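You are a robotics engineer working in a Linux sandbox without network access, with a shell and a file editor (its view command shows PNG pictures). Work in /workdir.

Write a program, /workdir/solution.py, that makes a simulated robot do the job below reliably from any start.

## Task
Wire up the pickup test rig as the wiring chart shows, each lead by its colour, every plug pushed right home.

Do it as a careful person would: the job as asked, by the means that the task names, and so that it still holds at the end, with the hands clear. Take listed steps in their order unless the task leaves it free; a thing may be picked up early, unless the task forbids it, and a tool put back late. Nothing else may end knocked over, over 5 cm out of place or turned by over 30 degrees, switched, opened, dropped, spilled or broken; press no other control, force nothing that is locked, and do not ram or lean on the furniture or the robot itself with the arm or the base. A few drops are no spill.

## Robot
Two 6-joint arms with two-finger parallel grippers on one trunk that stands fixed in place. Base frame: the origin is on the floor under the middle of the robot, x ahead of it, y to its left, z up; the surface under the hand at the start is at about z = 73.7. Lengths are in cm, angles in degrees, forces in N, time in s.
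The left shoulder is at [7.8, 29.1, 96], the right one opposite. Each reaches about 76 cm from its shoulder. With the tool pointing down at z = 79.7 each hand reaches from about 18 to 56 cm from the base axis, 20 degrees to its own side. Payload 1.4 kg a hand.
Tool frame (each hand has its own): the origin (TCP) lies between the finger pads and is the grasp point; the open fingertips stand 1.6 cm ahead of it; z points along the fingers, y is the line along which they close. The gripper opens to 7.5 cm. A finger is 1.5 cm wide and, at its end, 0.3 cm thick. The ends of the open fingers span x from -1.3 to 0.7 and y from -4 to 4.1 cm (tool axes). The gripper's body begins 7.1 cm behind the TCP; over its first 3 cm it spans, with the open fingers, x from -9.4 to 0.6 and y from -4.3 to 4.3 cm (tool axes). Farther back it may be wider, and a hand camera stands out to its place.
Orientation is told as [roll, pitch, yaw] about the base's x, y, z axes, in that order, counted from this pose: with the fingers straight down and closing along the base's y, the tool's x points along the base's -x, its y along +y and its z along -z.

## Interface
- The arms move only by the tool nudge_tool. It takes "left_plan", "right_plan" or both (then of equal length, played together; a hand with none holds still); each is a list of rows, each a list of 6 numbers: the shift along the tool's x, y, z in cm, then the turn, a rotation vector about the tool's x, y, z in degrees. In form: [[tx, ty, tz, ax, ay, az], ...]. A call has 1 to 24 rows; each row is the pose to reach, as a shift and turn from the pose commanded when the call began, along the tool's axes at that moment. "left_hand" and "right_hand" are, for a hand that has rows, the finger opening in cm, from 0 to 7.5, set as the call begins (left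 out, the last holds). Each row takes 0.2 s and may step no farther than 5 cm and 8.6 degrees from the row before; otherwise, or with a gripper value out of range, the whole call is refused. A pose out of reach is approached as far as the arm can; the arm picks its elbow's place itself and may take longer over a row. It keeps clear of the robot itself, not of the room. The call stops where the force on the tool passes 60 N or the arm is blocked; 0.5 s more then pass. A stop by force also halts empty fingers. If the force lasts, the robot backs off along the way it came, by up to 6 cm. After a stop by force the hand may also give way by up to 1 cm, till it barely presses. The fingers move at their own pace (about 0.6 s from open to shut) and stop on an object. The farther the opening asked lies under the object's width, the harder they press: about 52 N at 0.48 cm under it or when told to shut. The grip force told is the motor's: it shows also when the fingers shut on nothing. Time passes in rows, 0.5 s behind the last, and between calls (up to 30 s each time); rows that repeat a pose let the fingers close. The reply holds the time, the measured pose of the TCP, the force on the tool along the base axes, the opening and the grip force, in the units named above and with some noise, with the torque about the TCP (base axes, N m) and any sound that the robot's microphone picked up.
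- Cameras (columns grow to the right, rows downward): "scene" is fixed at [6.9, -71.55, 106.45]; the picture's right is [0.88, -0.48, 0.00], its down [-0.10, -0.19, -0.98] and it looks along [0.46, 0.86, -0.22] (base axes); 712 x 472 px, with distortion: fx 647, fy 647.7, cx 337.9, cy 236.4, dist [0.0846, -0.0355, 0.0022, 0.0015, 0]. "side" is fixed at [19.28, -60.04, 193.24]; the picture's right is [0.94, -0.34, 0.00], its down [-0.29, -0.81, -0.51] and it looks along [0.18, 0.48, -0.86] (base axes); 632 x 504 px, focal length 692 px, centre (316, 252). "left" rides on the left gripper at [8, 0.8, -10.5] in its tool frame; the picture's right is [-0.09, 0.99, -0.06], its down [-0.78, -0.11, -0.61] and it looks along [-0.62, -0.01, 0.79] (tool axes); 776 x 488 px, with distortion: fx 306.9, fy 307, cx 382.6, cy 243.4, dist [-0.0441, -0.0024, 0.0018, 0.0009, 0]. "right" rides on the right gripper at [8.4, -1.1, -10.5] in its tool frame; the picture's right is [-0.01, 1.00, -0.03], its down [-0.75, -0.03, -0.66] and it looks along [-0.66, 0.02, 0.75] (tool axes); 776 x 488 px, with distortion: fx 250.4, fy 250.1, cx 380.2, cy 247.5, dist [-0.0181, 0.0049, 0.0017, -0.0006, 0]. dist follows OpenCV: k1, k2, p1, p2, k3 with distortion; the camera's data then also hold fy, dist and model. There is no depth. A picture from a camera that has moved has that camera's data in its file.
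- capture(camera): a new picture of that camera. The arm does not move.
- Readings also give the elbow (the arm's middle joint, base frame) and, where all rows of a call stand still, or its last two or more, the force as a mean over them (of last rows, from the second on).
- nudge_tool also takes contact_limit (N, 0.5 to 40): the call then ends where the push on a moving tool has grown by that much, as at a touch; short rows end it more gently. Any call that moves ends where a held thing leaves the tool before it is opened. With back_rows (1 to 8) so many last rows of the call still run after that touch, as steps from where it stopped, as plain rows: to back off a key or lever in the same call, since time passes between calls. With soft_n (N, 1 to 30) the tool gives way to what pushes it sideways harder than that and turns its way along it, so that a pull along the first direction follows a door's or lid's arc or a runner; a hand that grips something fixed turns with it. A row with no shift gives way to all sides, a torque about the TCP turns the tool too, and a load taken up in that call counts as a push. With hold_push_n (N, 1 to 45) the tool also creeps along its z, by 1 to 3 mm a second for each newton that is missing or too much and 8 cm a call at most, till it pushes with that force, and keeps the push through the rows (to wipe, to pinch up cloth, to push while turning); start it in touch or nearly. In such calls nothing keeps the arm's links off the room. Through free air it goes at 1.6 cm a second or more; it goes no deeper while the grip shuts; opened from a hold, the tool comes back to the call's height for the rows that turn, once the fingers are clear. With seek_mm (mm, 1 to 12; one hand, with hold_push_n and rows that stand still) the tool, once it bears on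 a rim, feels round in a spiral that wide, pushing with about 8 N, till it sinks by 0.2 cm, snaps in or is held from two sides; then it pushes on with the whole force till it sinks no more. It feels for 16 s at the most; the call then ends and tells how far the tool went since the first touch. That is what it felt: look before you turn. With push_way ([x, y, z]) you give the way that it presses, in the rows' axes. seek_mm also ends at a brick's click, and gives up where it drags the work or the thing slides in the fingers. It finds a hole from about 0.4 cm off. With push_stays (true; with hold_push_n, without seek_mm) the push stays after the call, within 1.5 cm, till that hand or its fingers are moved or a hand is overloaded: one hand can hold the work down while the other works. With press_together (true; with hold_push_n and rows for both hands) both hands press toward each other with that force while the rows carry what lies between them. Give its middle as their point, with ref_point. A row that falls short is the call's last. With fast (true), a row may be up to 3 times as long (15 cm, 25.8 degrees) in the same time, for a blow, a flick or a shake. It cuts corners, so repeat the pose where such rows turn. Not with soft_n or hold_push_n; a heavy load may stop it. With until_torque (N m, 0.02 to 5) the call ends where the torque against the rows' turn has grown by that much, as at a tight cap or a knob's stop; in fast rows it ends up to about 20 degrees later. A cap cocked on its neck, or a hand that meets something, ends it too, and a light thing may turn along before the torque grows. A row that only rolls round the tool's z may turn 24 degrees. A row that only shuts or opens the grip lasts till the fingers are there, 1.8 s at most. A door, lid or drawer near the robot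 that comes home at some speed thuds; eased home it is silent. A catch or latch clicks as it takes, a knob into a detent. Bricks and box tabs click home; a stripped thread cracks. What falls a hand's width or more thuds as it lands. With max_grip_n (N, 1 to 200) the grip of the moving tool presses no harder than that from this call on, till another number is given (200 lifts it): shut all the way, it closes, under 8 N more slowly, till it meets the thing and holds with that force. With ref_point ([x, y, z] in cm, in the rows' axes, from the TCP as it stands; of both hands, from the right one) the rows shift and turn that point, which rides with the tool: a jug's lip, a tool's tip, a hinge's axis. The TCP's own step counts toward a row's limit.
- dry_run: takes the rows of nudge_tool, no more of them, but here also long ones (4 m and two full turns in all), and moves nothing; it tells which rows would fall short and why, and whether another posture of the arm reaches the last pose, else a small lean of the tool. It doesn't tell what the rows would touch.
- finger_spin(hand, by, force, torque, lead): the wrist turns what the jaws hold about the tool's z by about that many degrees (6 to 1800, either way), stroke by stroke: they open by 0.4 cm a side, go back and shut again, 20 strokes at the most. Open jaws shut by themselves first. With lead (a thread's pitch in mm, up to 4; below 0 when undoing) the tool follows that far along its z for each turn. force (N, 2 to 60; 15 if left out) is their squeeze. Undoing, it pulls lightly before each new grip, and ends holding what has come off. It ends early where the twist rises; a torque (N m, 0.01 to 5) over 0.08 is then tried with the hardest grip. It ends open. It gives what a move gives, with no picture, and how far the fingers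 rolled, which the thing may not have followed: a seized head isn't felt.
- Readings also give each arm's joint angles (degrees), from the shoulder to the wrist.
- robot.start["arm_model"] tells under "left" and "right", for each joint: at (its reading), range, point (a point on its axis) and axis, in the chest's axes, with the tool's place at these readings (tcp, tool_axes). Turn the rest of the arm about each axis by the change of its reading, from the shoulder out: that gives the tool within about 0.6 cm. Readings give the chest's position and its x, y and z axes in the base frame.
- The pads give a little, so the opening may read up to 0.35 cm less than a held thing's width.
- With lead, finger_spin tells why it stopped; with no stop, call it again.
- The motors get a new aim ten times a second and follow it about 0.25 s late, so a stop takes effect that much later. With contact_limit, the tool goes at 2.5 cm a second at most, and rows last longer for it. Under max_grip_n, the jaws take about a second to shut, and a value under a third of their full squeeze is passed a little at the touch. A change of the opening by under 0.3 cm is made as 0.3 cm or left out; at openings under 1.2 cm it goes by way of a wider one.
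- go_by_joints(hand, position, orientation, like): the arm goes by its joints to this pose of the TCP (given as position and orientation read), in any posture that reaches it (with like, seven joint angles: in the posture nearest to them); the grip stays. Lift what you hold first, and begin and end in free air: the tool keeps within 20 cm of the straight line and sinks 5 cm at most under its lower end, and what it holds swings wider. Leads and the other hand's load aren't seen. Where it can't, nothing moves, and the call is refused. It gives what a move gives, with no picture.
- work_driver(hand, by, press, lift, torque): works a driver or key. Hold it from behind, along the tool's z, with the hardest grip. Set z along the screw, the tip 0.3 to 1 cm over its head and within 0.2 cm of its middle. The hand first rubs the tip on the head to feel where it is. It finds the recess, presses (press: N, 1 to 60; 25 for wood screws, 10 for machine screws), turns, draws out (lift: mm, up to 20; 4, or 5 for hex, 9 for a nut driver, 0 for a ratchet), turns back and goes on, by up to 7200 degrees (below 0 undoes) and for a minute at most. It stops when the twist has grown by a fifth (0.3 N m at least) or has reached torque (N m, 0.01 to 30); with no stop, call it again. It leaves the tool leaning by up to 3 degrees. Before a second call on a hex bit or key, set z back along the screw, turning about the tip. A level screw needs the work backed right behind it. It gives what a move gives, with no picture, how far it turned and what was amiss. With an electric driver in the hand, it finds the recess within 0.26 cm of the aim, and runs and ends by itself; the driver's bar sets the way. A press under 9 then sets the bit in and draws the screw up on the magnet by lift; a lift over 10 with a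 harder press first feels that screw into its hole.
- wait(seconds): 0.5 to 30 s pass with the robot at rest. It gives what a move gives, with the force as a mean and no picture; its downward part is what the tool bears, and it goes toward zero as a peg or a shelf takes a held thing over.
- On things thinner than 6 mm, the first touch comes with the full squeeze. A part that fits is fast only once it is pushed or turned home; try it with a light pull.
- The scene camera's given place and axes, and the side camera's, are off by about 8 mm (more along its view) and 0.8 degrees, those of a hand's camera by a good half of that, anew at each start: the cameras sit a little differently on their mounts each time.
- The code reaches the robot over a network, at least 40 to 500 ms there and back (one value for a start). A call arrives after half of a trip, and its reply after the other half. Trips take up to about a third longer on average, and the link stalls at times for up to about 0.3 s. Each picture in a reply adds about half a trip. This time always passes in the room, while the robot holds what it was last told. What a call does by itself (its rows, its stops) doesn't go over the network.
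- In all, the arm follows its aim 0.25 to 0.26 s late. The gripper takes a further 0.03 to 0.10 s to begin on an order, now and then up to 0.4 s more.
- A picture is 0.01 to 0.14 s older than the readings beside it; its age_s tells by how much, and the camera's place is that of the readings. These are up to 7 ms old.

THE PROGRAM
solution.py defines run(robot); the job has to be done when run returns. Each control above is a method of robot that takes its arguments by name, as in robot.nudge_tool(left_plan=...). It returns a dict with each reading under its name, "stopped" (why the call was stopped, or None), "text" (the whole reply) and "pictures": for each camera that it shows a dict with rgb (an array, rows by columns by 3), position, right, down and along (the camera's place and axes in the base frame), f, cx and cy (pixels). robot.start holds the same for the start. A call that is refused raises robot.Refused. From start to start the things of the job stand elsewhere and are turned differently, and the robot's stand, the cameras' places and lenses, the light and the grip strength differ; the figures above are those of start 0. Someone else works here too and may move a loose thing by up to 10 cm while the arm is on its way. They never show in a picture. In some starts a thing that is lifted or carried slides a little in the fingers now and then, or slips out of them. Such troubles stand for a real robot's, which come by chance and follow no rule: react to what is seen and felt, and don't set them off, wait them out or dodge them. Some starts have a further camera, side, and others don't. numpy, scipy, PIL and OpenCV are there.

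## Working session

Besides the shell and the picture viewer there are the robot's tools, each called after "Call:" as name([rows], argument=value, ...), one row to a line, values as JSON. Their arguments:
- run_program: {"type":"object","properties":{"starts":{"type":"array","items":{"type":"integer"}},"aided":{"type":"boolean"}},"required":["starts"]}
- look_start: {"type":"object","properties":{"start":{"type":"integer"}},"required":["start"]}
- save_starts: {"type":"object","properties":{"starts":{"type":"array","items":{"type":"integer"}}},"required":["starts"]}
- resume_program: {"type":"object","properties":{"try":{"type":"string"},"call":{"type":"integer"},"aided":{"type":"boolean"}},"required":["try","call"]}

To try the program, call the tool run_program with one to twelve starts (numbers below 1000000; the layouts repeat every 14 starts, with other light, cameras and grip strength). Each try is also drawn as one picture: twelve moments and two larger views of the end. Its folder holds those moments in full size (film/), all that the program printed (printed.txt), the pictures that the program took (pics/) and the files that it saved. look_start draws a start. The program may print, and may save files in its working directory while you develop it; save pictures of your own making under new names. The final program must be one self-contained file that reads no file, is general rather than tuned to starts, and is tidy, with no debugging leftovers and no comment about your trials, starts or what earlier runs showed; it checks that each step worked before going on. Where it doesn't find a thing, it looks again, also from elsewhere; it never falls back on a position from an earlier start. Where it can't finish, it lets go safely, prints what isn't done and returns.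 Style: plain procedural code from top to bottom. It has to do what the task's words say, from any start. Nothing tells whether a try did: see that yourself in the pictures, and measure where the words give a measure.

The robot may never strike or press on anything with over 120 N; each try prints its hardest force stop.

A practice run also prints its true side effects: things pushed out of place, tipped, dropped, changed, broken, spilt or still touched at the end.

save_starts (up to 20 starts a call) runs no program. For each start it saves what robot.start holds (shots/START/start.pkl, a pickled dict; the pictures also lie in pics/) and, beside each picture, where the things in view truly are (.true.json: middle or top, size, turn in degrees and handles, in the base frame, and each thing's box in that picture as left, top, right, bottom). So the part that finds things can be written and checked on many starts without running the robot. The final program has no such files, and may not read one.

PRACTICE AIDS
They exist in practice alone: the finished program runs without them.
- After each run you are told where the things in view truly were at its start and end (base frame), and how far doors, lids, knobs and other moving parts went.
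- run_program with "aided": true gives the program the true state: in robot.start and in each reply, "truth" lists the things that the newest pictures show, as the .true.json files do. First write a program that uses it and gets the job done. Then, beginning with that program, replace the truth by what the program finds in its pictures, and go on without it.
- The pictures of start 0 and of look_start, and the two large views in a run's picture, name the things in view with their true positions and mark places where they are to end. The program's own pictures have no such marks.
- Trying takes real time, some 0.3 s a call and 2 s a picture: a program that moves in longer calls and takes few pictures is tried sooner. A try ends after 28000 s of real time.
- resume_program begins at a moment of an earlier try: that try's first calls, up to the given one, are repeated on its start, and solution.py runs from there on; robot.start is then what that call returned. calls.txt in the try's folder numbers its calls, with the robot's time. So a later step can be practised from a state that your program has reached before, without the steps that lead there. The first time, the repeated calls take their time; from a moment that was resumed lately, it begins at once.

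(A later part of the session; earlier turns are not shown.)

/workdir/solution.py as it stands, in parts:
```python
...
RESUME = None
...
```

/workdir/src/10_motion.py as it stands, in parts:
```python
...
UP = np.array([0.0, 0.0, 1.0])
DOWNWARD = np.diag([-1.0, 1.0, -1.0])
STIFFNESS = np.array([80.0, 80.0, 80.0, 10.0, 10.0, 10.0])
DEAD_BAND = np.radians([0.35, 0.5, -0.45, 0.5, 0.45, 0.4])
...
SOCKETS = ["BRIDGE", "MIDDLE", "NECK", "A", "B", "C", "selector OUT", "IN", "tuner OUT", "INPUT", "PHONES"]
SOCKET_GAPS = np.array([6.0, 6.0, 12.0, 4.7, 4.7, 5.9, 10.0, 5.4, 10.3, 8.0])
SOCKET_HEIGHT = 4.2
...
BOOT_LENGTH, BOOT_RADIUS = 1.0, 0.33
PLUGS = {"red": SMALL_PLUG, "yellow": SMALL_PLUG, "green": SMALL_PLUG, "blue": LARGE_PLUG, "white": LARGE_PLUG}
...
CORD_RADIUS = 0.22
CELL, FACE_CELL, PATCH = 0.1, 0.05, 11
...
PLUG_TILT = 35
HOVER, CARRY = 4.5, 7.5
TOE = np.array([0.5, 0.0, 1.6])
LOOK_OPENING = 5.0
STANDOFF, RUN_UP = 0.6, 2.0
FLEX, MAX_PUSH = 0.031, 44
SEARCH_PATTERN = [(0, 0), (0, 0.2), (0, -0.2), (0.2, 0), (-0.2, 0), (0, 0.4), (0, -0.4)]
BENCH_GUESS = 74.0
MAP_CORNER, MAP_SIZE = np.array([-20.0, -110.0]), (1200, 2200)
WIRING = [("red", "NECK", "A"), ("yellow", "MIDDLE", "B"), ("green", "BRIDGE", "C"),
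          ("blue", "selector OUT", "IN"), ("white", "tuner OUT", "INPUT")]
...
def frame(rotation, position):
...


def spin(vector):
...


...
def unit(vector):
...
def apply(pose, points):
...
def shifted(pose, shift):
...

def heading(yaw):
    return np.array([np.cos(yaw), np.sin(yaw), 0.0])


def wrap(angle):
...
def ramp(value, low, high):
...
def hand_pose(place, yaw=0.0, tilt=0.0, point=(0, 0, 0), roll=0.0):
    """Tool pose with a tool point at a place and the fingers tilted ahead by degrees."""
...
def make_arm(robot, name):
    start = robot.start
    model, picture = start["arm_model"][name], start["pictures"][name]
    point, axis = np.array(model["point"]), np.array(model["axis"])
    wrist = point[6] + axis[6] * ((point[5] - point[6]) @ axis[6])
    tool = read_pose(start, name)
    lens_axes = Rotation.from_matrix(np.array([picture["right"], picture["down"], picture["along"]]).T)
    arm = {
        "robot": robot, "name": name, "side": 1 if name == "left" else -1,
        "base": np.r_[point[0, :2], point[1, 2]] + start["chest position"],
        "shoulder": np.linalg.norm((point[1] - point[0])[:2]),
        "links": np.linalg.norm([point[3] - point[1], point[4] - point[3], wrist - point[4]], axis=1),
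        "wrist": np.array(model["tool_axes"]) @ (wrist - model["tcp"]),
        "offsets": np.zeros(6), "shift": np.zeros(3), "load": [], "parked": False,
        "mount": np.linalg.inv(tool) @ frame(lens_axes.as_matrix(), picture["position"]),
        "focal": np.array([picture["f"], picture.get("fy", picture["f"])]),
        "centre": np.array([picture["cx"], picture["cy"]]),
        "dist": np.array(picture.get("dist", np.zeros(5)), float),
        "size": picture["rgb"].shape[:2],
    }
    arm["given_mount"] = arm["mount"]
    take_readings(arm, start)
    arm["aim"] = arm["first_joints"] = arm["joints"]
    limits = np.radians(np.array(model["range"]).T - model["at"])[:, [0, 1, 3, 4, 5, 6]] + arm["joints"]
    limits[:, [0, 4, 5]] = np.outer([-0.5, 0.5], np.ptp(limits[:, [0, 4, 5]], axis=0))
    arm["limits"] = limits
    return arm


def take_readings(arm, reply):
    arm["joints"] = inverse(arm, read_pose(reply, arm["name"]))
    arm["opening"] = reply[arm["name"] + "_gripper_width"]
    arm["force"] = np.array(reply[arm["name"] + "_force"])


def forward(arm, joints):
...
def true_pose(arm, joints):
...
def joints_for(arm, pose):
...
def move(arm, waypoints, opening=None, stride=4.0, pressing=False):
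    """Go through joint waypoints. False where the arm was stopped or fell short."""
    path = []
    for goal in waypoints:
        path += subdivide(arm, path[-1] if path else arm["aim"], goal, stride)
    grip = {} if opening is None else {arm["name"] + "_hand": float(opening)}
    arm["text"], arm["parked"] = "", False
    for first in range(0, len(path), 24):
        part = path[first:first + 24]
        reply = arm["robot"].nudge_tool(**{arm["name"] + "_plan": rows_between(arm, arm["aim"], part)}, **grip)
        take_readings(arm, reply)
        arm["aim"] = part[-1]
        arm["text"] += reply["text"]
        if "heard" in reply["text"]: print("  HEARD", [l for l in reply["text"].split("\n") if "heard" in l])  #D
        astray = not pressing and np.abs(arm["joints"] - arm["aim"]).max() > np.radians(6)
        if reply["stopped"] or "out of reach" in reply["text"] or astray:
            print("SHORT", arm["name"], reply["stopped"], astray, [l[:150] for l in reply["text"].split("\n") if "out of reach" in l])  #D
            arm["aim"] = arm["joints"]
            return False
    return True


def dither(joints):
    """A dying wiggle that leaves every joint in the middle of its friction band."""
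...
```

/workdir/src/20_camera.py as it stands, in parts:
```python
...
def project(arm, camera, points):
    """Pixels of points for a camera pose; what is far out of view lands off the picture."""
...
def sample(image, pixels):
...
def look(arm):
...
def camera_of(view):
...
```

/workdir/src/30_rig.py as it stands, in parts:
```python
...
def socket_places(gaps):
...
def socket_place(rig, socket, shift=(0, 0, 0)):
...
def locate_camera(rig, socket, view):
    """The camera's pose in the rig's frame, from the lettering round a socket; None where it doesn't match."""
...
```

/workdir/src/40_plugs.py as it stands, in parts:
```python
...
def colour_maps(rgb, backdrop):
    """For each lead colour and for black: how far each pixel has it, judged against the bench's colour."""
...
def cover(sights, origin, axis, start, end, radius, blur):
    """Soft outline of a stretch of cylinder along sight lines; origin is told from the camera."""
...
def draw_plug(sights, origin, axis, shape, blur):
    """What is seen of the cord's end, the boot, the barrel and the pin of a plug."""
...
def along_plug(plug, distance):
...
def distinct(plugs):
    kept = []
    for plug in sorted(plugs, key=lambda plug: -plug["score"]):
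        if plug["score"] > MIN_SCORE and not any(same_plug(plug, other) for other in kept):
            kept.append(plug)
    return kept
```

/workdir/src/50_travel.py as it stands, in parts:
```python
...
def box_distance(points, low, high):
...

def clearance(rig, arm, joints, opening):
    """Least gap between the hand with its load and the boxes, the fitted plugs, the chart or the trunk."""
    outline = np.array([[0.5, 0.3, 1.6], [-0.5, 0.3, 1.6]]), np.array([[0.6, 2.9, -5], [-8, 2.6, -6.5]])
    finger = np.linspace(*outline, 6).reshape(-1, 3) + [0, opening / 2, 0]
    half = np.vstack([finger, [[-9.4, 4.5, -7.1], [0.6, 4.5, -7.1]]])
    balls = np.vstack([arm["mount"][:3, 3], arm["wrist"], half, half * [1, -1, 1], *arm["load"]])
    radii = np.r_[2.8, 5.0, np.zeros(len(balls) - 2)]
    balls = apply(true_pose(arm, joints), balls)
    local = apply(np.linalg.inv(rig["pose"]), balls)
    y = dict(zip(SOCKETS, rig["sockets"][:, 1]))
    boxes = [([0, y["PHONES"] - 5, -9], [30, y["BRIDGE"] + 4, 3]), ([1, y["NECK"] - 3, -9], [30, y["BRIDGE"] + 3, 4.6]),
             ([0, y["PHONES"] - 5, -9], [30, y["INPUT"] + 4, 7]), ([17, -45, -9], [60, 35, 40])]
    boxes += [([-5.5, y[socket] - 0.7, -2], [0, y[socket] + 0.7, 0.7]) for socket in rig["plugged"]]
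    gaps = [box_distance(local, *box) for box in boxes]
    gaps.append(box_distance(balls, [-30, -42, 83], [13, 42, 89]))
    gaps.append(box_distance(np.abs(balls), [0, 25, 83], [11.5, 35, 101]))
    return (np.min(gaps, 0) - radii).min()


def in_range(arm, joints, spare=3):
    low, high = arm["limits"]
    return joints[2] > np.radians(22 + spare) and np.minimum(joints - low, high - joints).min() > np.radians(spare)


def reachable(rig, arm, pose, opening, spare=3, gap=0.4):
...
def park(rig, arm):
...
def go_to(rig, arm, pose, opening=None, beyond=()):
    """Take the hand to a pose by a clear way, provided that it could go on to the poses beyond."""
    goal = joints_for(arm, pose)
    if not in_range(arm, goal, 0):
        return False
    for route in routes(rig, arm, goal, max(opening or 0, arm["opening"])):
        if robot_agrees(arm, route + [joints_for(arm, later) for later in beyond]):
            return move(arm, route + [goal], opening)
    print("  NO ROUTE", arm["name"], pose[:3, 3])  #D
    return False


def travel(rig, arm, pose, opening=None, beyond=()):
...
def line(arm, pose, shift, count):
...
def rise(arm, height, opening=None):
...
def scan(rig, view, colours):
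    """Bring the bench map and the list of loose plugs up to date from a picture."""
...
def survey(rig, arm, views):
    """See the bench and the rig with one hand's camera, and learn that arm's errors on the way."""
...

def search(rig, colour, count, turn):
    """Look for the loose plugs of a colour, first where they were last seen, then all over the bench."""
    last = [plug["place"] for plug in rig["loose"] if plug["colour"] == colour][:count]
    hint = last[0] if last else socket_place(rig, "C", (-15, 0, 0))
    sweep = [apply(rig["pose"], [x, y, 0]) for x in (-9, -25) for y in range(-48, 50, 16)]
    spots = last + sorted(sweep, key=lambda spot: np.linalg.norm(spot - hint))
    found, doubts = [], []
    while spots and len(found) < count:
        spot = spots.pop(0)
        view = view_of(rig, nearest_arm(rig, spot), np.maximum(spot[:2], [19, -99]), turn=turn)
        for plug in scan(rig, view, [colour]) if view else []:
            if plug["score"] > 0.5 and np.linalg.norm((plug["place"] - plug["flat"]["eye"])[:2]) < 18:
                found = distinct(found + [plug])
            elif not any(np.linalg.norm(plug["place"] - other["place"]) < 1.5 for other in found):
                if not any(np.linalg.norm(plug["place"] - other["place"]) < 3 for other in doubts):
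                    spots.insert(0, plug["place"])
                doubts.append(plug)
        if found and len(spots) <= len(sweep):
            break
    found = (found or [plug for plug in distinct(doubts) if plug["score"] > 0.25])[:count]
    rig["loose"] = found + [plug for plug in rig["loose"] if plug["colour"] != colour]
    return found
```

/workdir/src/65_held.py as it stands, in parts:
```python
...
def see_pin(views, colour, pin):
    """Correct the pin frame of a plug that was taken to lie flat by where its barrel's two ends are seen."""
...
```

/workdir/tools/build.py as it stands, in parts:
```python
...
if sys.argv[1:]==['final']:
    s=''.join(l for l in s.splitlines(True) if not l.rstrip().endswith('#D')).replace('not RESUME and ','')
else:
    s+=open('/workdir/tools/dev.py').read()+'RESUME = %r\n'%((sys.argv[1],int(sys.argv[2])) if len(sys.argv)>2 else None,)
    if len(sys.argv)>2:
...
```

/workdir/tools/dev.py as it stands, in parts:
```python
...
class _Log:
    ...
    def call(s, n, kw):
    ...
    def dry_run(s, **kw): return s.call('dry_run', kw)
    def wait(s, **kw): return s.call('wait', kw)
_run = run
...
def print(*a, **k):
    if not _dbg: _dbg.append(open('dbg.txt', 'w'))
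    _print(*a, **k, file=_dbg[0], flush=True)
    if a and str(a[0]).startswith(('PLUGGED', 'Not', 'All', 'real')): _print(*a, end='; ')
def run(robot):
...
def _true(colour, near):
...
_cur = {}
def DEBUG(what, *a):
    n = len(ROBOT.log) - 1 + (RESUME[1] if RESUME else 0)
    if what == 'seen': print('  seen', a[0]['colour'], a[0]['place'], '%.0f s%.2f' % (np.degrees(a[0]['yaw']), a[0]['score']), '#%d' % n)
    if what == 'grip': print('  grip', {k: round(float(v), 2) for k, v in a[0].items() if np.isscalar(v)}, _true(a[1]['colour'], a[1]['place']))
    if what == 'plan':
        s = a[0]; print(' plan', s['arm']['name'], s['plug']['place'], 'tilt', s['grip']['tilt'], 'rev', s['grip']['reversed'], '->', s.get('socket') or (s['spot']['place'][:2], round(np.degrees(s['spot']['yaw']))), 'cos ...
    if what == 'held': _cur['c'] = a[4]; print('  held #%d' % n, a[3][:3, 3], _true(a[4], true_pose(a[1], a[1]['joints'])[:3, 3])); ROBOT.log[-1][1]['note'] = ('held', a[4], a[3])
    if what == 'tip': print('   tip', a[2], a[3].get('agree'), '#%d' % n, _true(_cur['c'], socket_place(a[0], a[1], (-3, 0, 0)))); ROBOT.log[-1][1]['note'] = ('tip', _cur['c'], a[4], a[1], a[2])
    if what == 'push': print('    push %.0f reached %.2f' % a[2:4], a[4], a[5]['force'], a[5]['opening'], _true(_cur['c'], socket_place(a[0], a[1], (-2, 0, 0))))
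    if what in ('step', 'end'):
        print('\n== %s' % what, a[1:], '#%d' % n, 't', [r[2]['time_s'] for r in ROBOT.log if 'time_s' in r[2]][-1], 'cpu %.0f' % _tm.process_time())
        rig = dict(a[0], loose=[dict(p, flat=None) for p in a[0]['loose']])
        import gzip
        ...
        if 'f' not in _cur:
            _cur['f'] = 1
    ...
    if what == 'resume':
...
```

View /workdir/view/a.png

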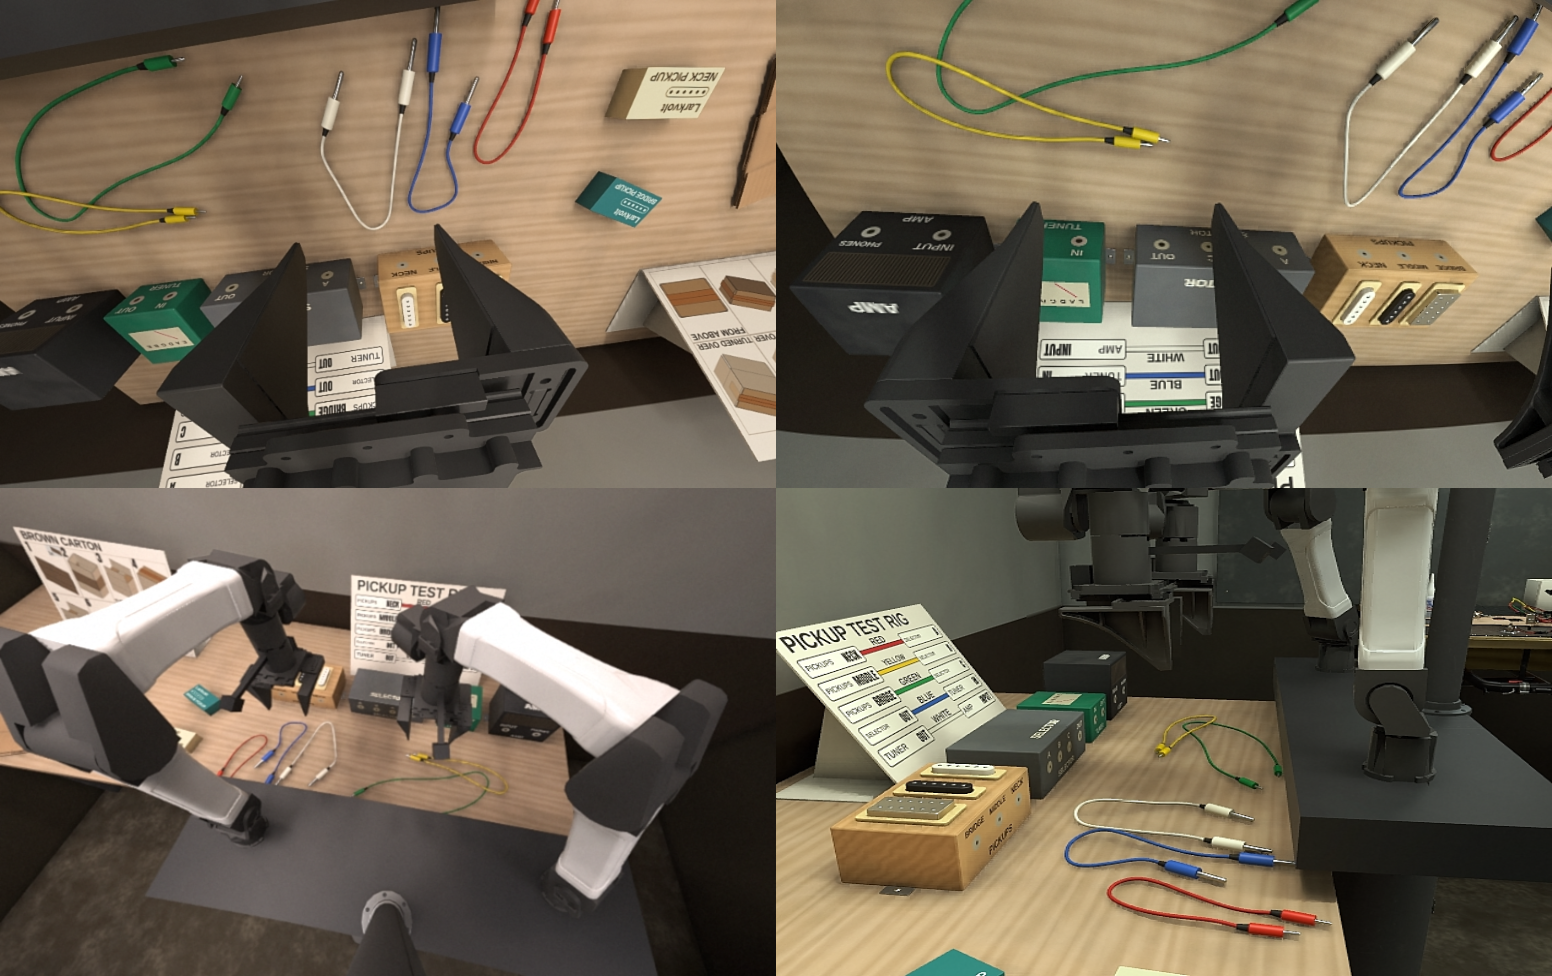

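```bash
cd /workdir && cp -r src /tmp/src_v1 && python3 - <<'E'
import re
def sub(f,a,b,n=1):
    s=open(f).read(); assert a in s,(f,a); open(f,'w').write(s.replace(a,b) if n==0 else s.replace(a,b,n))
f='src/10_motion.py'
sub(f,'LOOK_OPENING = 5.0','LOOK_OPENING, PASS_OPENING = 3.8, 2.8')
sub(f,'FLEX, MAX_PUSH = 0.031, 44','FLEX, MAX_BEND = 0.031, 0.44\nENTRY_PUSH, MAX_PUSH = 17, 44')
sub(f,'"load": [], "parked": False,','"load": [], "parked": False, "adrift": False,')
sub(f,'''    arm["force"] = np.array(reply[arm["name"] + "_force"])
''','''    arm["angles"] = reply[arm["name"] + "_joint angles"]
    arm["snaps"] = arm.get("snaps", 0) + ("snap" in reply["text"])
    arm["force"] = np.array(reply[arm["name"] + "_force"])  #D
''')
sub(f,'''    arm["text"], arm["parked"] = "", False
''','''    arm["parked"] = False
''')
sub(f,'''        arm["text"] += reply["text"]
''','')
sub(f,'''            arm["aim"] = arm["joints"]
            return False
    return True
''','''            arm["aim"], arm["adrift"] = arm["joints"], True
            return False
    return True


def settle(arm):
    """A stop leaves the commanded pose unknown, so command the pose that the arm has."""
    pose = forward(arm, arm["joints"])
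    angles = Rotation.from_matrix(pose[:3, :3] @ DOWNWARD).as_euler("xyz", degrees=True)
    try:
        reply = arm["robot"].go_by_joints(hand=arm["name"], position=pose[:3, 3].tolist(),
                                          orientation=angles.tolist(), like=list(arm["angles"]))
    except arm["robot"].Refused:
        print("  SETTLE refused")  #D
        return
    arm["aim"], arm["adrift"] = arm["joints"], bool(reply["stopped"])
    take_readings(arm, reply)
    print("  settled", np.degrees(arm["aim"] - arm["joints"]), reply["stopped"])  #D
''')
sub(f,'''def heading(yaw):
    return np.array([np.cos(yaw), np.sin(yaw), 0.0])''','''def heading(yaw):
    return np.stack([np.cos(yaw), np.sin(yaw), 0.0 * yaw], -1)''')

f='src/50_travel.py'
s=open(f).read()
a=s.index('def clearance');b=s.index('def in_range')
s=s[:a]+'''def clearance(rig, arm, joints, opening, spared=None):
    """Least gap between the hand with its load and the boxes, the fitted plugs, the chart or the trunk."""
    outline = np.array([[0.5, 0.3, 1.6], [-0.5, 0.3, 1.6]]), np.array([[0.6, 2.9, -5], [-8, 2.6, -6.5]])
    finger = np.linspace(*outline, 6).reshape(-1, 3) + [0, opening / 2, 0]
    half = np.vstack([finger, [[-9.6, 4.3, -7.5], [0.6, 4.3, -7.5]]])
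    balls = np.vstack([arm["mount"][:3, 3], arm["wrist"], half, half * [1, -1, 1], *arm["load"]])
    radii = np.r_[2.2, 3.5, np.zeros(len(balls) - 2)]
    local = apply(np.linalg.inv(rig["pose"]) @ true_pose(arm, joints), balls)
    y = dict(zip(SOCKETS, rig["sockets"][:, 1]))
    boxes = [([0, y["PHONES"] - 5, -9], [30, y["BRIDGE"] + 4, 3]), ([1, y["NECK"] - 3, -9], [30, y["BRIDGE"] + 3, 4.6]),
             ([0, y["PHONES"] - 5, -9], [30, y["INPUT"] + 4, 7]), ([17, -45, -9], [60, 35, 40])]
    boxes += [([-5.5, y[socket] - 0.7, -1.2], [0, y[socket] + 0.7, 0.7]) for socket in rig["plugged"] if socket != spared]
    gaps = [box_distance(local[:, None], *np.swapaxes(boxes, 0, 1)).min(1)]
    balls = apply(forward(arm, joints), balls)
    balls[len(balls) - len(arm["load"]):, 0] += 2
    gaps.append(box_distance(balls, [-30, -43.5, 0], [16.5, 43.5, 85.5]))
    gaps.append(np.maximum(np.hypot(balls[:, 0] - 6, np.abs(balls[:, 1]) - 30) - 6.5, balls[:, 2] - 100))
    return min((np.min(gaps, 0) - radii).min(), local[0, 2] + SOCKET_HEIGHT - radii[0])


'''+s[b:]
open(f,'w').write(s)
sub(f,'''    goal = joints_for(arm, pose)
    if not in_range(arm, goal, 0):
        return False
''','''    goal = joints_for(arm, pose)
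    if not in_range(arm, goal, 0):
        return False
    if arm["adrift"] or np.abs(arm["joints"] - arm["aim"]).max() > np.radians(2.5):
        settle(arm)
''')
sub(f,'''        for plug in scan(rig, view, [colour]) if view else []:
            if plug["score"] > 0.5 and''','''        for plug in scan(rig, view, [colour]) if view else []:
            if len(earlier_steps(rig, plug)) > 7:
                continue
            if plug["score"] > 0.5 and''')
sub(f,'''def search(rig''','''def earlier_steps(rig, plug):
    """The steps that were tried on a plug where it lies now, and so did not move it."""
    return [step for step in rig["steps"] if step["colour"] == plug["colour"]
            and np.linalg.norm(step["place"] - plug["place"]) < 1]


def search(rig''')
sub(f,'''    found, doubts = [], []
    while''','''    found, doubts = [], []
    while''')

f='src/40_plugs.py'
open(f,'a').write('''def cells_of(flat, places):
    return ((places - flat["grid"][0, 0]) / CELL)[..., 1::-1]


def trace_cord(plug):
    """Pieces of a lying plug's cord, a centimetre apart, each headed back toward the plug."""
    flat, back = plug["flat"], PLUGS[plug["colour"]]["half"] + BOOT_LENGTH
    own = flat["maps"][plug["colour"]] * flat["seen"]
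    piece, turns = dict(plug, place=along_plug(plug, -back), behind=back), np.radians(np.arange(-45, 46, 3))
    for _ in range(22):
        rays = piece["place"] - heading(piece["yaw"] + turns)[:, None] * np.linspace(0.4, 1.8, 8)[:, None]
        scores = sample(own, cells_of(flat, rays)).mean(1) - 0.2 * np.abs(turns)
        if scores.max() < 0.15:
            return
        yaw = piece["yaw"] + turns[scores.argmax()]
        piece = dict(piece, place=piece["place"] - heading(yaw), yaw=wrap(yaw), behind=piece["behind"] + 1)
        yield piece

''')
s=open(f).read().replace('    return kept\n\ndef cells_of','    return kept\n\n\ndef cells_of');open(f,'w').write(s)
E
cat > src/60_grasp.py <<'E'

# ---------------------------------------------------------------- taking hold of plugs

def make_grip(colour, kind, tilt, reverse=0, roll=0):
    """A grip of one of three kinds: on a plug to "insert" it or to "shift" it, or on its cord to "drag" it."""
    radius = CORD_RADIUS if kind == "drag" else PLUGS[colour]["radius"]
    return {"kind": kind, "tilt": tilt, "reversed": reverse, "roll": roll, "radius": radius, "aside": 0.0,
            "along": PLUGS[colour]["hold"] if kind == "insert" else 0.0, "opening": 2 * radius + 1.4}


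def grip_pose(rig, plug, grip, height=0.0):
    """Tool pose for a grip on a lying plug, the fingertips drawn back from the bench by a height."""
    yaw, roll = plug["yaw"] + np.pi * grip["reversed"], np.radians(grip["roll"])
    place = along_plug(plug, grip["along"]) + heading(plug["yaw"] + np.pi / 2) * grip["aside"]
    place[2] = rig["bench"] + grip["opening"] / 2 * abs(np.sin(roll))
    toe = TOE * [np.clip(grip["tilt"] / 15, -1, 1), 0, 1]
    return hand_pose(place + spin(heading(yaw) * roll) @ UP * height, yaw, grip["tilt"], toe, grip["roll"])


def grip_possible(rig, arm, plug, grip, spare=3):
    return (reachable(rig, arm, grip_pose(rig, plug, grip), grip["opening"], spare, spare / 8)
            and reachable(rig, arm, grip_pose(rig, plug, grip, HOVER), LOOK_OPENING, spare, spare / 8))


def fit_fingers(plug, grip):
    """Ways for the fingers to go down beside a plug or a piece of cord, those with least in their way first."""
    flat, shape, radius = plug["flat"], PLUGS[plug["colour"]], grip["radius"]
    aside, along = np.meshgrid(np.arange(-3, 3.01, CELL), np.arange(-4, 5.01, CELL))
    axis = heading(plug["yaw"])
    cells = cells_of(flat, plug["place"] + along[..., None] * axis + aside[..., None] * np.cross(UP, axis))
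    sights, origin = unit(sample(flat["sights"], cells) + 1e-9), plug["place"] - flat["eye"]
    itself = cover(sights, origin, axis, -shape["half"] - 0.2, shape["half"] + 0.2, radius + 0.2, 0.05)
    itself += cover(sights, origin, axis, -9, shape["half"] + shape["pin"] + 0.2, 0.5, 0.05)
    others = sample(sum(flat["maps"][colour] for colour in PLUGS) * flat["seen"], cells)
    others = ramp(others, 0.4, 0.8) * (itself == 0) * CELL ** 2
    across = others[(np.abs(aside) < radius + 0.5) & (along > -shape["half"] - 0.5)
                    & (along < shape["half"] + shape["pin"])].sum()
    choices = []
    for slide in np.linspace(-1.2, 1.2, 7) if grip["kind"] == "shift" else [0.0]:
        strip = others * (np.abs(along - grip["along"] - slide) < 1.0)
        sides = [min((strip[(side * aside > 0) & (side * aside < gap + 0.1)].sum()
                      + 0.3 * strip[np.abs(side * aside - gap - 0.3) < 0.2].sum()
                      + 0.1 * (radius + 0.7 - gap), gap)
                     for gap in radius + np.array([0.7, 0.55, 0.4, 0.3])) for side in (1, -1)]
        (left_cost, left), (right_cost, right) = sides
        choices.append(dict(grip, along=grip["along"] + slide, aside=(left - right) / 2, opening=left + right,
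                            crowding=left_cost + right_cost + across + 0.05 * abs(slide)))
    return sorted(choices, key=lambda choice: choice["crowding"])


def touch_down(rig, arm, plug, grip):
    """Lower the fingertips from just above a grip until the bench stops them."""
    def joints_at(height):
        return joints_for(arm, grip_pose(rig, plug, grip, height))

    if not move(arm, dither(joints_at(2.2)), grip["opening"]):
        return False
    descent = joints_at(0) - joints_at(2.2)
    lead = arm["aim"] - arm["joints"] + np.abs(DEAD_BAND) * np.clip(descent / np.radians(0.4), -1, 1)
    if not move(arm, [joints_at(height) + lead for height in np.linspace(1.8, 0.4, 5)]):
        return False
    for depth in np.arange(0.1, 2.2, 0.5):
        before = true_pose(arm, arm["joints"])[2, 3]
        if not move(arm, [joints_at(-depth) + lead], stride=0.3):
            return False
        print("    down %.1f" % depth, true_pose(arm, arm["joints"])[:3, 3] - grip_pose(rig, plug, grip)[:3, 3], arm["force"])  #D
        if depth > 0.5 and before - true_pose(arm, arm["joints"])[2, 3] < 0.22:
            return True
    return False


def set_fingers(arm, opening):
    return move(arm, [arm["aim"]] * 4, opening)


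def holding(arm, grip):
    return arm["opening"] > 2 * grip["radius"] - 0.4


def let_go(arm, opening=0.0):
    arm["load"] = []
    set_fingers(arm, min(max(opening, arm["opening"] + 1.0), 7.5))
    rise(arm, HOVER)


def look_closer(rig, arm, plug, grip):
    """The plug as it is seen from just above a grip on it, or None where it is no longer there."""
    for _ in range(3):
        expected = plug["place"]
        seen = [other for other in scan(rig, look(arm), [plug["colour"]])
                if other["score"] > 0.2 and abs(wrap(other["yaw"] - plug["yaw"])) < 0.6]
        plug = min(seen, key=lambda other: np.linalg.norm(other["place"] - expected), default=None)
        if plug is None or np.linalg.norm(plug["place"] - expected) > 3:
            break
        if np.linalg.norm(plug["place"] - expected) < 1.2:
            return plug
        if not hover(rig, arm, plug, grip):
            break
    print("  lost at hover")  #D
    return None


def hover(rig, arm, plug, grip):
    return travel(rig, arm, grip_pose(rig, plug, grip, HOVER), LOOK_OPENING)


def pick(rig, arm, plug, grip, slack):
    """From a hover, shut the fingers on a plug or cord, with at most slack cm of anything else between them.
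    Gives the grip as it was made, or None."""
    plug = plug if grip["kind"] == "drag" else look_closer(rig, arm, plug, grip)
    grip = plug and next((fit for fit in fit_fingers(plug, grip) if grip_possible(rig, arm, plug, fit, 0.1)), None)
    if grip is None:
        return None
    DEBUG("grip", grip, plug, arm)  #D
    if touch_down(rig, arm, plug, grip) and set_fingers(arm, 0):
        print("  width", arm["opening"])  #D
        if holding(arm, grip) and arm["opening"] < 2 * grip["radius"] + slack:
            shape = PLUGS[plug["colour"]]
            tip = along_plug(plug, shape["half"] + shape["pin"])
            arm["load"] = [apply(np.linalg.inv(true_pose(arm, arm["joints"])), tip)]
            return dict(grip, aside=0.0, plug=plug)
    let_go(arm, grip["opening"])
    return None


def lay_down(rig, arm, spot, grip):
    """Carry what is held to a spot, set it on the bench and let go; short of the spot where the way is barred."""
    pose = grip_pose(rig, spot, dict(grip, opening=arm["opening"]))
    travel(rig, arm, shifted(pose, UP * HOVER))
    print("  carried", arm["opening"], arm["force"])  #D
    here = true_pose(arm, arm["aim"])
    descent = line(arm, here, UP * (rig["bench"] - 0.4 - apply(here, TOE)[2]), 8)
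    if holding(arm, grip) and all(clearance(rig, arm, joints, arm["opening"]) > -0.5 for joints in descent):
        move(arm, descent)
    let_go(arm)


# ---------------------------------------------------------------- planning

def clutter_map(rig, width):
    return cv2.blur(rig["clutter"], (round(width / CELL),) * 2)


def map_value(field, places):
    return sample(field, np.atleast_2d((places[..., :2] - MAP_CORNER) / CELL)[..., ::-1])


def can_insert_from(rig, arm, plug, spare=3):
    """Whether a lying plug can be taken in the tilted grip, in which the camera skims the bench."""
    grip = make_grip(plug["colour"], "insert", PLUG_TILT)
    camera = (grip_pose(rig, plug, grip) @ arm["mount"])[:3, 3]
    return map_value(rig["bulky"], camera)[0] < 0.5 and grip_possible(rig, arm, plug, grip, spare)


def resting_spots(rig, plug, socket, anchor):
    """Places and headings at which to lay a plug on its way to a socket, the best first."""
    shape, goal = PLUGS[plug["colour"]], socket_place(rig, socket, (-14, 0, 0))
    x, y, yaw = (values.ravel() for values in np.meshgrid(
        np.arange(23, 52, 1.5), np.arange(-45, 52, 1.5), np.radians(np.arange(-165, 181, 15))))
    places, ways = np.stack([x, y, np.full_like(x, plug["place"][2])], -1), heading(yaw)
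    body = places[:, None] + ways[:, None] * np.linspace(-shape["half"] - 2, shape["half"] + shape["pin"], 6)[:, None]
    cost = 150 * map_value(clutter_map(rig, 4), body).mean(1) + 40 * map_value(clutter_map(rig, 7), body).mean(1)
    cost += 0.3 * np.linalg.norm(places - goal, axis=1) + 1.5 * np.abs(yaw) + 1.5 * np.abs(wrap(yaw - plug["yaw"]))
    cost -= 0.6 * np.clip(((places - plug["place"]) * ways).sum(1), -8, 8)
    local = apply(np.linalg.inv(rig["pose"]), body)
    allowed = (local[..., 0].max(1) < -7) & (np.linalg.norm(places - plug["place"], axis=1) > 3)
    allowed &= (local[..., 1].max(1) < rig["sockets"][0, 1] + 4) & (local[..., 1].min(1) > rig["sockets"][-1, 1] + 4)
    if anchor:
        root = socket_place(rig, anchor, (-4, 0, 0))
        span = np.linalg.norm(socket_place(rig, anchor) - socket_place(rig, socket))
        allowed &= np.linalg.norm(body[:, 0] - root, axis=1) < max(20, span + 5, np.linalg.norm(plug["place"] - root) - 8)
    order = [index for index in np.argsort(cost) if allowed[index]]
    return [{"colour": plug["colour"], "place": places[index], "yaw": yaw[index], "cost": cost[index], "score": 1}
            for index in order]


def plain_grips(rig, arm, plug, kind):
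    """For each way round, the most upright grip that an arm can make on something that lies on the bench."""
    for reverse in (0, 1):
        grips = (make_grip(plug["colour"], kind, tilt, reverse, roll)
                 for roll in ((0, 20, -20) if kind == "shift" else (0,)) for tilt in (0, 15, -15, 25, -28))
        grip = next((grip for grip in grips if grip_possible(rig, arm, plug, grip)), None)
        if grip:
            yield grip, 0.15 * abs(grip["tilt"]) + 0.5 * abs(grip["roll"]) + 30 * fit_fingers(plug, grip)[0]["crowding"]


def insert_steps(rig, plug, sockets):
    grip = make_grip(plug["colour"], "insert", PLUG_TILT)
    crowding = fit_fingers(plug, grip)[0]["crowding"]
    print("  room %.2f" % crowding)  #D
    for socket in sockets:
        arm = rig["faces"][socket]["arm"]
        if can_insert_from(rig, arm, plug):
            cost = 0.2 * np.linalg.norm(plug["place"] - socket_place(rig, socket)) + 20 * crowding
            yield {"cost": cost + 80 * ramp(crowding, 0.15, 0.3), "arm": arm, "grip": grip, "at": plug, "socket": socket}


def shift_steps(rig, plug, server, spots):
    """Ways to lay a plug where the arm that serves its socket can take it better."""
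    for arm in rig["arms"]:
        for grip, cost in plain_grips(rig, arm, plug, "shift"):
            step, cost = {"arm": arm, "grip": grip, "at": plug}, cost + 20 + 3 * (arm is not server)
            stopgap = True
            for spot in spots[:8000]:
                if "ready" not in spot:
                    spot["ready"] = can_insert_from(rig, server, spot, 12)
                if (spot["ready"] or stopgap) and grip_possible(rig, arm, spot, grip, 5):
                    if spot["ready"]:
                        yield dict(step, spot=spot, cost=cost + spot["cost"])
                        break
                    if any(grip_possible(rig, server, spot, dict(grip, tilt=0, roll=0, reversed=way), 10) for way in (0, 1)):
                        yield dict(step, spot=spot, cost=cost + spot["cost"] + 30)
                        stopgap = False


def drag_steps(rig, plug, spots):
    """Ways to pull a plug into the open by its cord."""
    backward = [spot for spot in spots if 7 < np.linalg.norm(plug["place"] - spot["place"]) < 14
                and unit(plug["place"] - spot["place"]) @ heading(spot["yaw"]) > 0.97]
    for piece in list(trace_cord(plug))[1::2]:
        for arm in rig["arms"]:
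            for grip, cost in plain_grips(rig, arm, piece, "drag"):
                ends = (dict(spot, place=along_plug(spot, -piece["behind"]), rest=spot) for spot in backward)
                end = next((end for end in ends if grip_possible(rig, arm, end, grip, 10)), None)
                if end:
                    cost += 50 + piece["behind"] + end["cost"]
                    yield {"cost": cost, "arm": arm, "grip": grip, "at": piece, "spot": end}


def next_steps(rig, plugs, sockets, anchor, moves):
    """The possible next steps for a lead's loose ends, the best first; what has failed before counts as worse."""
    def ranked(plug, steps):
        for step in steps:
            key = [step["grip"]["kind"], step["arm"]["name"], step["grip"]["reversed"]]
            failures = sum((past["key"][0] == key[0]) + (past["key"] == key) for past in earlier_steps(rig, plug))
            yield dict(step, plug=plug, key=key, cost=step["cost"] + 15 * failures + 12 * moves * ("spot" in step))

    rig["bulky"] = cv2.dilate((clutter_map(rig, 3) > 0.75).astype(np.float32), np.ones((round(9 / CELL),) * 2))
    steps = [step for plug in plugs for step in ranked(plug, insert_steps(rig, plug, sockets))]
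    for plug in [] if any(step["cost"] < 20 for step in steps) else plugs:
        socket = min(sockets, key=lambda socket: np.linalg.norm(plug["place"] - socket_place(rig, socket)))
        spots = resting_spots(rig, plug, socket, anchor)
        steps += ranked(plug, shift_steps(rig, plug, rig["faces"][socket]["arm"], spots))
        steps += ranked(plug, drag_steps(rig, plug, spots))
    return sorted(steps, key=lambda step: step["cost"])

E
cat > src/70_insert.py <<'E'

def pin_frame(arm, grip):
    """Pin frame of a plug just gripped, taking it to lie flat on the bench."""
    up = unit(true_pose(arm, arm["joints"])[2, :3] * [1, 0, 1])
    ahead = np.cross([0, 1, 0], up)
    return frame(np.array([ahead, [0, 1, 0], up]).T, TOE + up * grip["radius"] + ahead * ((arm["load"][0] - TOE) @ ahead))


def pin_pose(rig, socket, pin, shift):
    """Tool pose that holds the pin square to the rig, its tip at a shift from the socket's mouth."""
    return frame(rig["pose"][:3, :3], socket_place(rig, socket, shift)) @ np.linalg.inv(pin)


def pin_seen(rig, socket, pin, view):
    """Where the pin's tip is from the socket's mouth, by a picture; None where the picture doesn't tell."""
    camera = locate_camera(rig, socket, view)
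    if camera is None:
        print("   NO MATCH")  #D
        return None
    tip = (camera @ np.linalg.inv(view["arm"]["mount"]) @ pin)[:3, 3] - rig["sockets"][SOCKETS.index(socket)]
    DEBUG("tip", rig, socket, tip, view, pin)  #D
    return tip


def pin_felt(rig, arm, socket, pin):
    """Where the pin's tip is from the socket's mouth, by the joints."""
    tip = (np.linalg.inv(rig["pose"]) @ true_pose(arm, arm["joints"]) @ pin)[:3, 3]
    return tip - rig["sockets"][SOCKETS.index(socket)]


# ---------------------------------------------------------------- plugging in

def bend_per_newton(rig, arm, pose):
    """How far the soft joints give for each newton that they push squarely at the rig."""
    joints = joints_for(arm, pose)
    levers = np.array([true_pose(arm, joints + step)[:3, 3] - pose[:3, 3] for step in np.eye(6) * 1e-4]) / 1e-2
    return levers @ rig["pose"][:3, 0] / STIFFNESS


def strength(rig, arm, pose):
    """The hardest push at the rig that the joints can hold in a pose."""
    joints, bend = joints_for(arm, pose), bend_per_newton(rig, arm, pose)
    return max((force for force in range(MAX_PUSH + 1)
                if np.abs(bend).max() * force < MAX_BEND and in_range(arm, joints + bend * force, 1)), default=0)


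def press(rig, arm, socket, pin, aim, depths, forces, count):
    """Go from one depth and push to another, the aim running ahead of the hand by what the joints give."""
    poses = [pin_pose(rig, socket, pin, aim + [depth, 0, 0]) for depth in np.linspace(*depths, count + 1)]
    path = [joints_for(arm, pose) + bend_per_newton(rig, arm, pose) * force
            for pose, force in zip(poses, np.linspace(*forces, count + 1))]
    return move(arm, path[1:], pressing=True)


def show_plug(rig, arm, socket, grip, pin):
    """Bring the held plug before a socket, seeing it against three backgrounds on the way. Gives the pictures."""
    dipped = pin_pose(rig, socket, pin @ frame(spin([0, -0.45, 0]), np.zeros(3)), (-8.5, 0, 0))
    if not travel(rig, arm, dipped):
        return None
    views = [look(arm)]
    for shift in ((-6.5, 0, 0), (-STANDOFF - RUN_UP, 0, 0)):
        if not (holding(arm, grip) and move(arm, [joints_for(arm, pin_pose(rig, socket, pin, shift))] * 2)):
            return None
        views.append(look(arm))
    return views


def line_up(rig, arm, socket, pin, aim, target):
    """Bring the pin to just before the socket, always by the same run-up, so that friction repeats itself."""
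    for attempt in range(5):
        start = pin_pose(rig, socket, pin, aim + [-STANDOFF - RUN_UP, 0, 0])
        if not move(arm, dither(joints_for(arm, start)) + line(arm, start, rig["pose"][:3, 0] * RUN_UP, 10)):
            return None
        tip = pin_seen(rig, socket, pin, look(arm))
        if tip is None:
            return None
        miss = tip - [-STANDOFF, *target]
        if np.linalg.norm(miss[1:]) < 0.06 + 0.02 * attempt:
            break
        aim -= miss * (1 if attempt < 2 else 0.6)
    aim[0] -= miss[0]
    return tip


def enter(rig, arm, socket, length, pin, aim, tip):
    """Push the lined-up pin lightly at the socket. Where it doesn't go in, draw it back and give False."""
    error = tip - pin_felt(rig, arm, socket, pin)
    limit = min(ENTRY_PUSH, strength(rig, arm, pin_pose(rig, socket, pin, aim)))
    depth, force = 0.5, 0.0
    fine = press(rig, arm, socket, pin, aim, (-STANDOFF, depth), (0, 0), 9)
    while fine:
        reached = (pin_felt(rig, arm, socket, pin) + error)[0] - FLEX * force
        DEBUG("push", rig, socket, force, reached, pin_felt(rig, arm, socket, pin) + error, arm)  #D
        if force >= limit or (force > 11 and reached < 0.25):
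            press(rig, arm, socket, pin, aim, (depth, reached), (force, 0), 6)
            if reached > 0.4 * length:
                return True
            break
        further = np.clip(reached + 0.6, depth, length)
        harder = min(force + (1.5 if further > depth + 0.25 else 3.5), limit)
        fine = press(rig, arm, socket, pin, aim, (depth, further), (force, harder), 4)
        depth, force = further, harder
    move(arm, line(arm, true_pose(arm, arm["aim"]), -rig["pose"][:3, 0] * 2.5, 6), pressing=True)
    print("    back", pin_felt(rig, arm, socket, pin) + error)  #D
    if (pin_felt(rig, arm, socket, pin) + error)[0] < -0.4:
        return False
    move(arm, [arm["joints"]], pressing=True)
    return True


def insert(rig, arm, socket, grip):
    """Carry the plug just gripped to a socket and leave it standing in it. Lays it down again where that fails."""
    colour, flat_pin = grip["plug"]["colour"], pin_frame(arm, grip)
    DEBUG("held", colour)  #D
    for target in SEARCH_PATTERN:
        views = show_plug(rig, arm, socket, grip, flat_pin)
        if views is None:
            break
        pin = see_pin(views, colour, flat_pin)
        DEBUG("pin", rig, socket, views, flat_pin, pin)  #D
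        tip = pin_seen(rig, socket, pin, views[-1])
        aim = np.zeros(3) if tip is None else pin_felt(rig, arm, socket, pin) - tip
        tip = line_up(rig, arm, socket, pin, aim, target)
        if tip is not None and holding(arm, grip) and enter(rig, arm, socket, PLUGS[colour]["pin"], pin, aim, tip):
            arm["load"], rig["plugged"][socket] = [], colour
            set_fingers(arm, PASS_OPENING)
            move(arm, line(arm, true_pose(arm, arm["aim"]), UP * 4 - rig["pose"][:3, 0] * 1.5, 5))
            return
    spot = {"colour": colour, "place": socket_place(rig, socket, (-13, 0, 0)), "yaw": rig["yaw"], "score": 1}
    if holding(arm, grip):
        lay_down(rig, arm, spot, grip)
    arm["load"] = []
    rig["loose"].insert(0, dict(spot, place=true_pose(arm, arm["joints"])[:3, 3]))


def plug_gap(rig, socket):
    """By how much the plug in a socket is seen to be short of home; None where no plug is seen in it."""
    arm, colour = rig["faces"][socket]["arm"], rig["plugged"][socket]
    if not travel(rig, arm, hand_pose(socket_place(rig, socket, (-3.8, 0, 5)), rig["yaw"], 20, TOE), PASS_OPENING):
        return rig["gaps"].get(socket, 0.3 * PLUGS[colour]["pin"])
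    view = look(arm)
    gap = see_gap(rig, socket, view)
    DEBUG("gap", rig, socket, colour, gap, view)  #D
    return gap


def see_gap(rig, socket, view):
    arm, colour = view["arm"], rig["plugged"][socket]
    shape, mouth = PLUGS[colour], rig["sockets"][SOCKETS.index(socket)]
    camera = locate_camera(rig, socket, view)
    camera = np.linalg.inv(rig["pose"]) @ camera_of(view) if camera is None else camera
    y, x = np.meshgrid(np.arange(-1.6, 1.6, 0.06), np.arange(-9, 1, 0.06))
    grid = mouth + np.stack([x, y, 0 * x], -1)
    maps = colour_maps(sample(view["rgb"], project(arm, camera, grid)), arm["bench_colour"])
    sights, best = unit(grid - camera[:3, 3]), (0.0, 0.0)
    for gap in np.arange(-0.3, 0.8 * shape["pin"], 0.04):
        for aside in (-0.2, 0, 0.2):
            origin = mouth + [-gap - shape["half"], aside, 0] - camera[:3, 3]
            _, boot, barrel, _ = draw_plug(sights, origin, np.array([1.0, 0, 0]), shape, 0.08)
            rear = barrel * (x < -gap - 2 * shape["half"] + 1.3)
            score = np.average(maps[colour] - maps["dark"], weights=rear) + np.average(maps["dark"] - maps[colour], weights=boot)
            best = max(best, (score, gap))
    view["score"] = best  #D
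    return best[1] if best[0] > 0.0 else None


def strong_holds(rig, arm, socket, depth):
    """Pin frames for gripping a plug that stands in a socket, each with its hardest push, the best first.
    The flatter the hand lies behind the plug, and the more it leans aside, the less the wrist has to bear."""
    shape, holds = PLUGS[rig["plugged"][socket]], []
    held = np.array([shape["hold"] - shape["half"] - shape["pin"], 0, 0])
    for tilt in (45, 52, 57, 61):
        for roll in (0, 20, -20, 35, -35, 45, -45, 55, -55):
            pin = np.linalg.inv(hand_pose(held, 0, tilt, (0, 0, 0.5), roll))
            away = spin(np.radians([roll, 0, 0])) @ [-1.5, 0, 3.5]
            poses = [pin_pose(rig, socket, pin, shift) for shift in (away + [depth, 0, 0], [depth, 0, 0], [shape["pin"], 0, 0])]
            stops = [joints_for(arm, pose) for pose in poses]
            if all(in_range(arm, joints, 1) and clearance(rig, arm, joints, PASS_OPENING, socket) > 0.3 for joints in stops):
                force = strength(rig, arm, poses[-1])
                holds.append({"pin": pin, "away": away, "force": force, "worth": force - 0.1 * abs(roll)})
                holds[-1]["tag"] = (tilt, roll, force)  #D
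    return sorted(holds, key=lambda hold: -hold["worth"])


def push_home(rig, socket, gap, choice):
    """Grip the plug that stands in a socket and push harder and harder until it snaps home."""
    arm, length = rig["faces"][socket]["arm"], PLUGS[rig["plugged"][socket]]["pin"]
    seat = np.array([length - gap, 0, 0])
    holds = strong_holds(rig, arm, socket, seat[0])
    hold = next((hold for hold in holds[choice:] + holds[:choice]
                 if travel(rig, arm, pin_pose(rig, socket, hold["pin"], seat + hold["away"]), PASS_OPENING)), None)
    if hold is None or not move(arm, dither(arm["aim"])):
        return
    print("  hold", hold["tag"])  #D
    pin, away = hold["pin"], hold["away"]
    tip = pin_seen(rig, socket, pin, look(arm))
    aim = seat + away - (pin_felt(rig, arm, socket, pin) if tip is None else tip)
    error = seat + away - aim - pin_felt(rig, arm, socket, pin)  #D
    start = pin_pose(rig, socket, pin, aim + seat + away)
    if move(arm, line(arm, start, -rig["pose"][:3, :3] @ away, 7)) and set_fingers(arm, 0) and arm["opening"] > 0.6:
        snaps, force = arm["snaps"], 12
        DEBUG("push", rig, socket, 0, 0, pin_felt(rig, arm, socket, pin) + error, arm)  #D
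        fine = press(rig, arm, socket, pin, aim, (seat[0], length), (0, force), 5)
        limit = hold["force"]
        while fine and force < limit:
            if arm["snaps"] > snaps:
                limit = min(limit, force + 3)
            harder = min(force + 3, limit)
            fine, force = press(rig, arm, socket, pin, aim, (length, length), (force, harder), 2), harder
            DEBUG("push", rig, socket, force, 0, pin_felt(rig, arm, socket, pin) + error, arm)  #D
        if fine:
            press(rig, arm, socket, pin, aim, (length, length), (force, 0), 8)
    set_fingers(arm, PASS_OPENING)
    move(arm, line(arm, true_pose(arm, arm["aim"]), rig["pose"][:3, :3] @ away, 5))


def secure(rig, socket, snaps):
    """See how a plug stands in its socket, and push it until it is heard and seen to be home."""
    arm = rig["faces"][socket]["arm"]
    for attempt in range(4):
        gap = rig["gaps"][socket] = plug_gap(rig, socket)
        if gap is None:
            colour = rig["plugged"].pop(socket)
            rig["loose"].insert(0, {"colour": colour, "place": socket_place(rig, socket, (-6, 0, 0)), "yaw": 0, "score": 1})
            del rig["gaps"][socket]
            break
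        if gap < (0.3 if arm["snaps"] > snaps or socket in rig["home"] else 0.15 if attempt else -1):
            rig["home"].add(socket)
            return
        if attempt < 3:
            push_home(rig, socket, gap, 2 * attempt)
    rig["home"].discard(socket)


# ---------------------------------------------------------------- the job

def wire_lead(rig, colour, ends):
    moves, rig["steps"] = 0, []
    for attempt in range(16):
        sockets = [socket for socket in ends if socket not in rig["plugged"]]
        if not sockets:
            return
        anchor = next((socket for socket in ends if socket in rig["plugged"]), None)
        DEBUG("step", rig, colour, attempt)  #D
        plugs = search(rig, colour, len(sockets), 0.0) or search(rig, colour, len(sockets), 0.7)
        steps = next_steps(rig, plugs, sockets, anchor, moves)
        if not steps:
            print("  no plan", len(plugs))  #D
            return
        step = steps[0]
        arm, plug = step["arm"], step["plug"]
        DEBUG("plan", step)  #D
        slack = 0.08 if "socket" in step or len(earlier_steps(rig, plug)) < 2 else 2
        rig["steps"].append({"colour": colour, "place": plug["place"], "key": step["key"]})
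        grip = hover(rig, arm, step["at"], step["grip"]) and pick(rig, arm, step["at"], step["grip"], slack)
        if not grip:
            continue
        rig["loose"] = [other for other in rig["loose"] if other is not plug]
        if "spot" in step:
            rig["loose"].insert(0, step["spot"].get("rest", step["spot"]))
            lay_down(rig, arm, step["spot"], grip)
            moves += 1
        else:
            snaps = arm["snaps"]
            insert(rig, arm, step["socket"], grip)
            if step["socket"] in rig["plugged"]:
                secure(rig, step["socket"], snaps)
                if step["socket"] in rig["home"]: print("PLUGGED", step["socket"])  #D
                moves = 0


def wire_rig(rig):
    """Wire the leads in the chart's order, look every plug over, and go round again for what is amiss."""
    for _ in range(3):
        for colour, *ends in WIRING:
            wire_lead(rig, colour, ends)
        DEBUG("step", rig, "check", 0)  #D
        for socket in sorted(rig["plugged"], key=SOCKETS.index, reverse=True):
            secure(rig, socket, rig["faces"][socket]["arm"]["snaps"])
        if len(rig["home"]) == 2 * len(WIRING):
            return


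def run(robot):
    left, right = make_arm(robot, "left"), make_arm(robot, "right")
    left["other"], right["other"] = right, left
    guess = np.array([50, 0, BENCH_GUESS + SOCKET_HEIGHT])
    rig = {"arms": [left, right], "pose": frame(np.eye(3), guess), "yaw": 0.0, "bench": BENCH_GUESS,
           "sockets": socket_places(SOCKET_GAPS), "fit": np.r_[guess, np.zeros(12)],
           "clutter": np.full(MAP_SIZE, 0.1, np.float32),
           "faces": {}, "loose": [], "steps": [], "plugged": {}, "gaps": {}, "home": set()}
    views = []
    if RESUME: rig = DEBUG("resume", robot)  #D
    if RESUME or all(survey(rig, arm, views) for arm in rig["arms"]):
        wire_rig(rig)
    for arm in rig["arms"]:
        park(rig, arm)
    DEBUG("end", rig)  #D
    missing = [f"{colour} plug in {socket}" for colour, *ends in WIRING for socket in ends if socket not in rig["home"]]
    print("Not done: " + ", ".join(missing) if missing else "All ten plugs are home.")
E
python3 - <<'E'
def sub(f,a,b):
    s=open(f).read(); assert a in s,(f,a); open(f,'w').write(s.replace(a,b))
f='/workdir/tools/dev.py'
sub(f,"    def wait(s","    def go_by_joints(s, **kw): return s.call('go_by_joints', kw)\n    def wait(s")
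s=open(f).read()
import re
s=re.sub(r"    if what == 'held':.*\n","""    if what == 'held': _cur['c'] = a[0]
    if what == 'pin':
        d = np.linalg.inv(a[3]) @ a[4]; print('  pin #%d' % n, 'tip', d[:3, 3], 'pitch %.1f' % np.degrees(np.arcsin(d[2, 0])), a[2][-1].get('sure'), _true(_cur['c'], socket_place(a[0], a[1], (-5, 0, 0)))); ROBOT.log[-1][1]['pin'] = (_cur['c'], a[1], a[3], a[4])
    if what == 'gap': _cur['c'] = a[2]; print('  gap', a[1], a[3] and round(a[3], 2), np.round(a[4].get('score', 0), 2), a[4].get('agree'), '#%d' % n, _true(a[2], socket_place(a[0], a[1], (-1, 0, 0)))); ROBOT.log[-1][1]['gap'] = (a[2], a[1])
""",s)
s=s.replace("round(float(v), 2) for k, v in a[0].items() if np.isscalar(v)}","round(float(v), 2) for k, v in a[0].items() if k != 'kind'}")
s=s.replace("'rev', s['grip']['reversed'], '->',","'rev', s['grip']['reversed'], '->', ('DRAG%.0f' % s['at']['behind'] if 'behind' in s['at'] else '') + ('roll%d' % s['grip']['roll'] if s['grip']['roll'] else ''),")
s=s.replace("rig = dict(a[0], loose=","rig = dict(a[0], bulky=None, loose=")
s=s.replace("startswith(('PLUGGED', 'Not',","startswith(('Not',")
open(f,'w').write(s)
sub('/workdir/tools/build.py',"replace('not RESUME and ','')","replace('RESUME or ','')")
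E
python3 tools/build.py
```

```text
1551 lines
```

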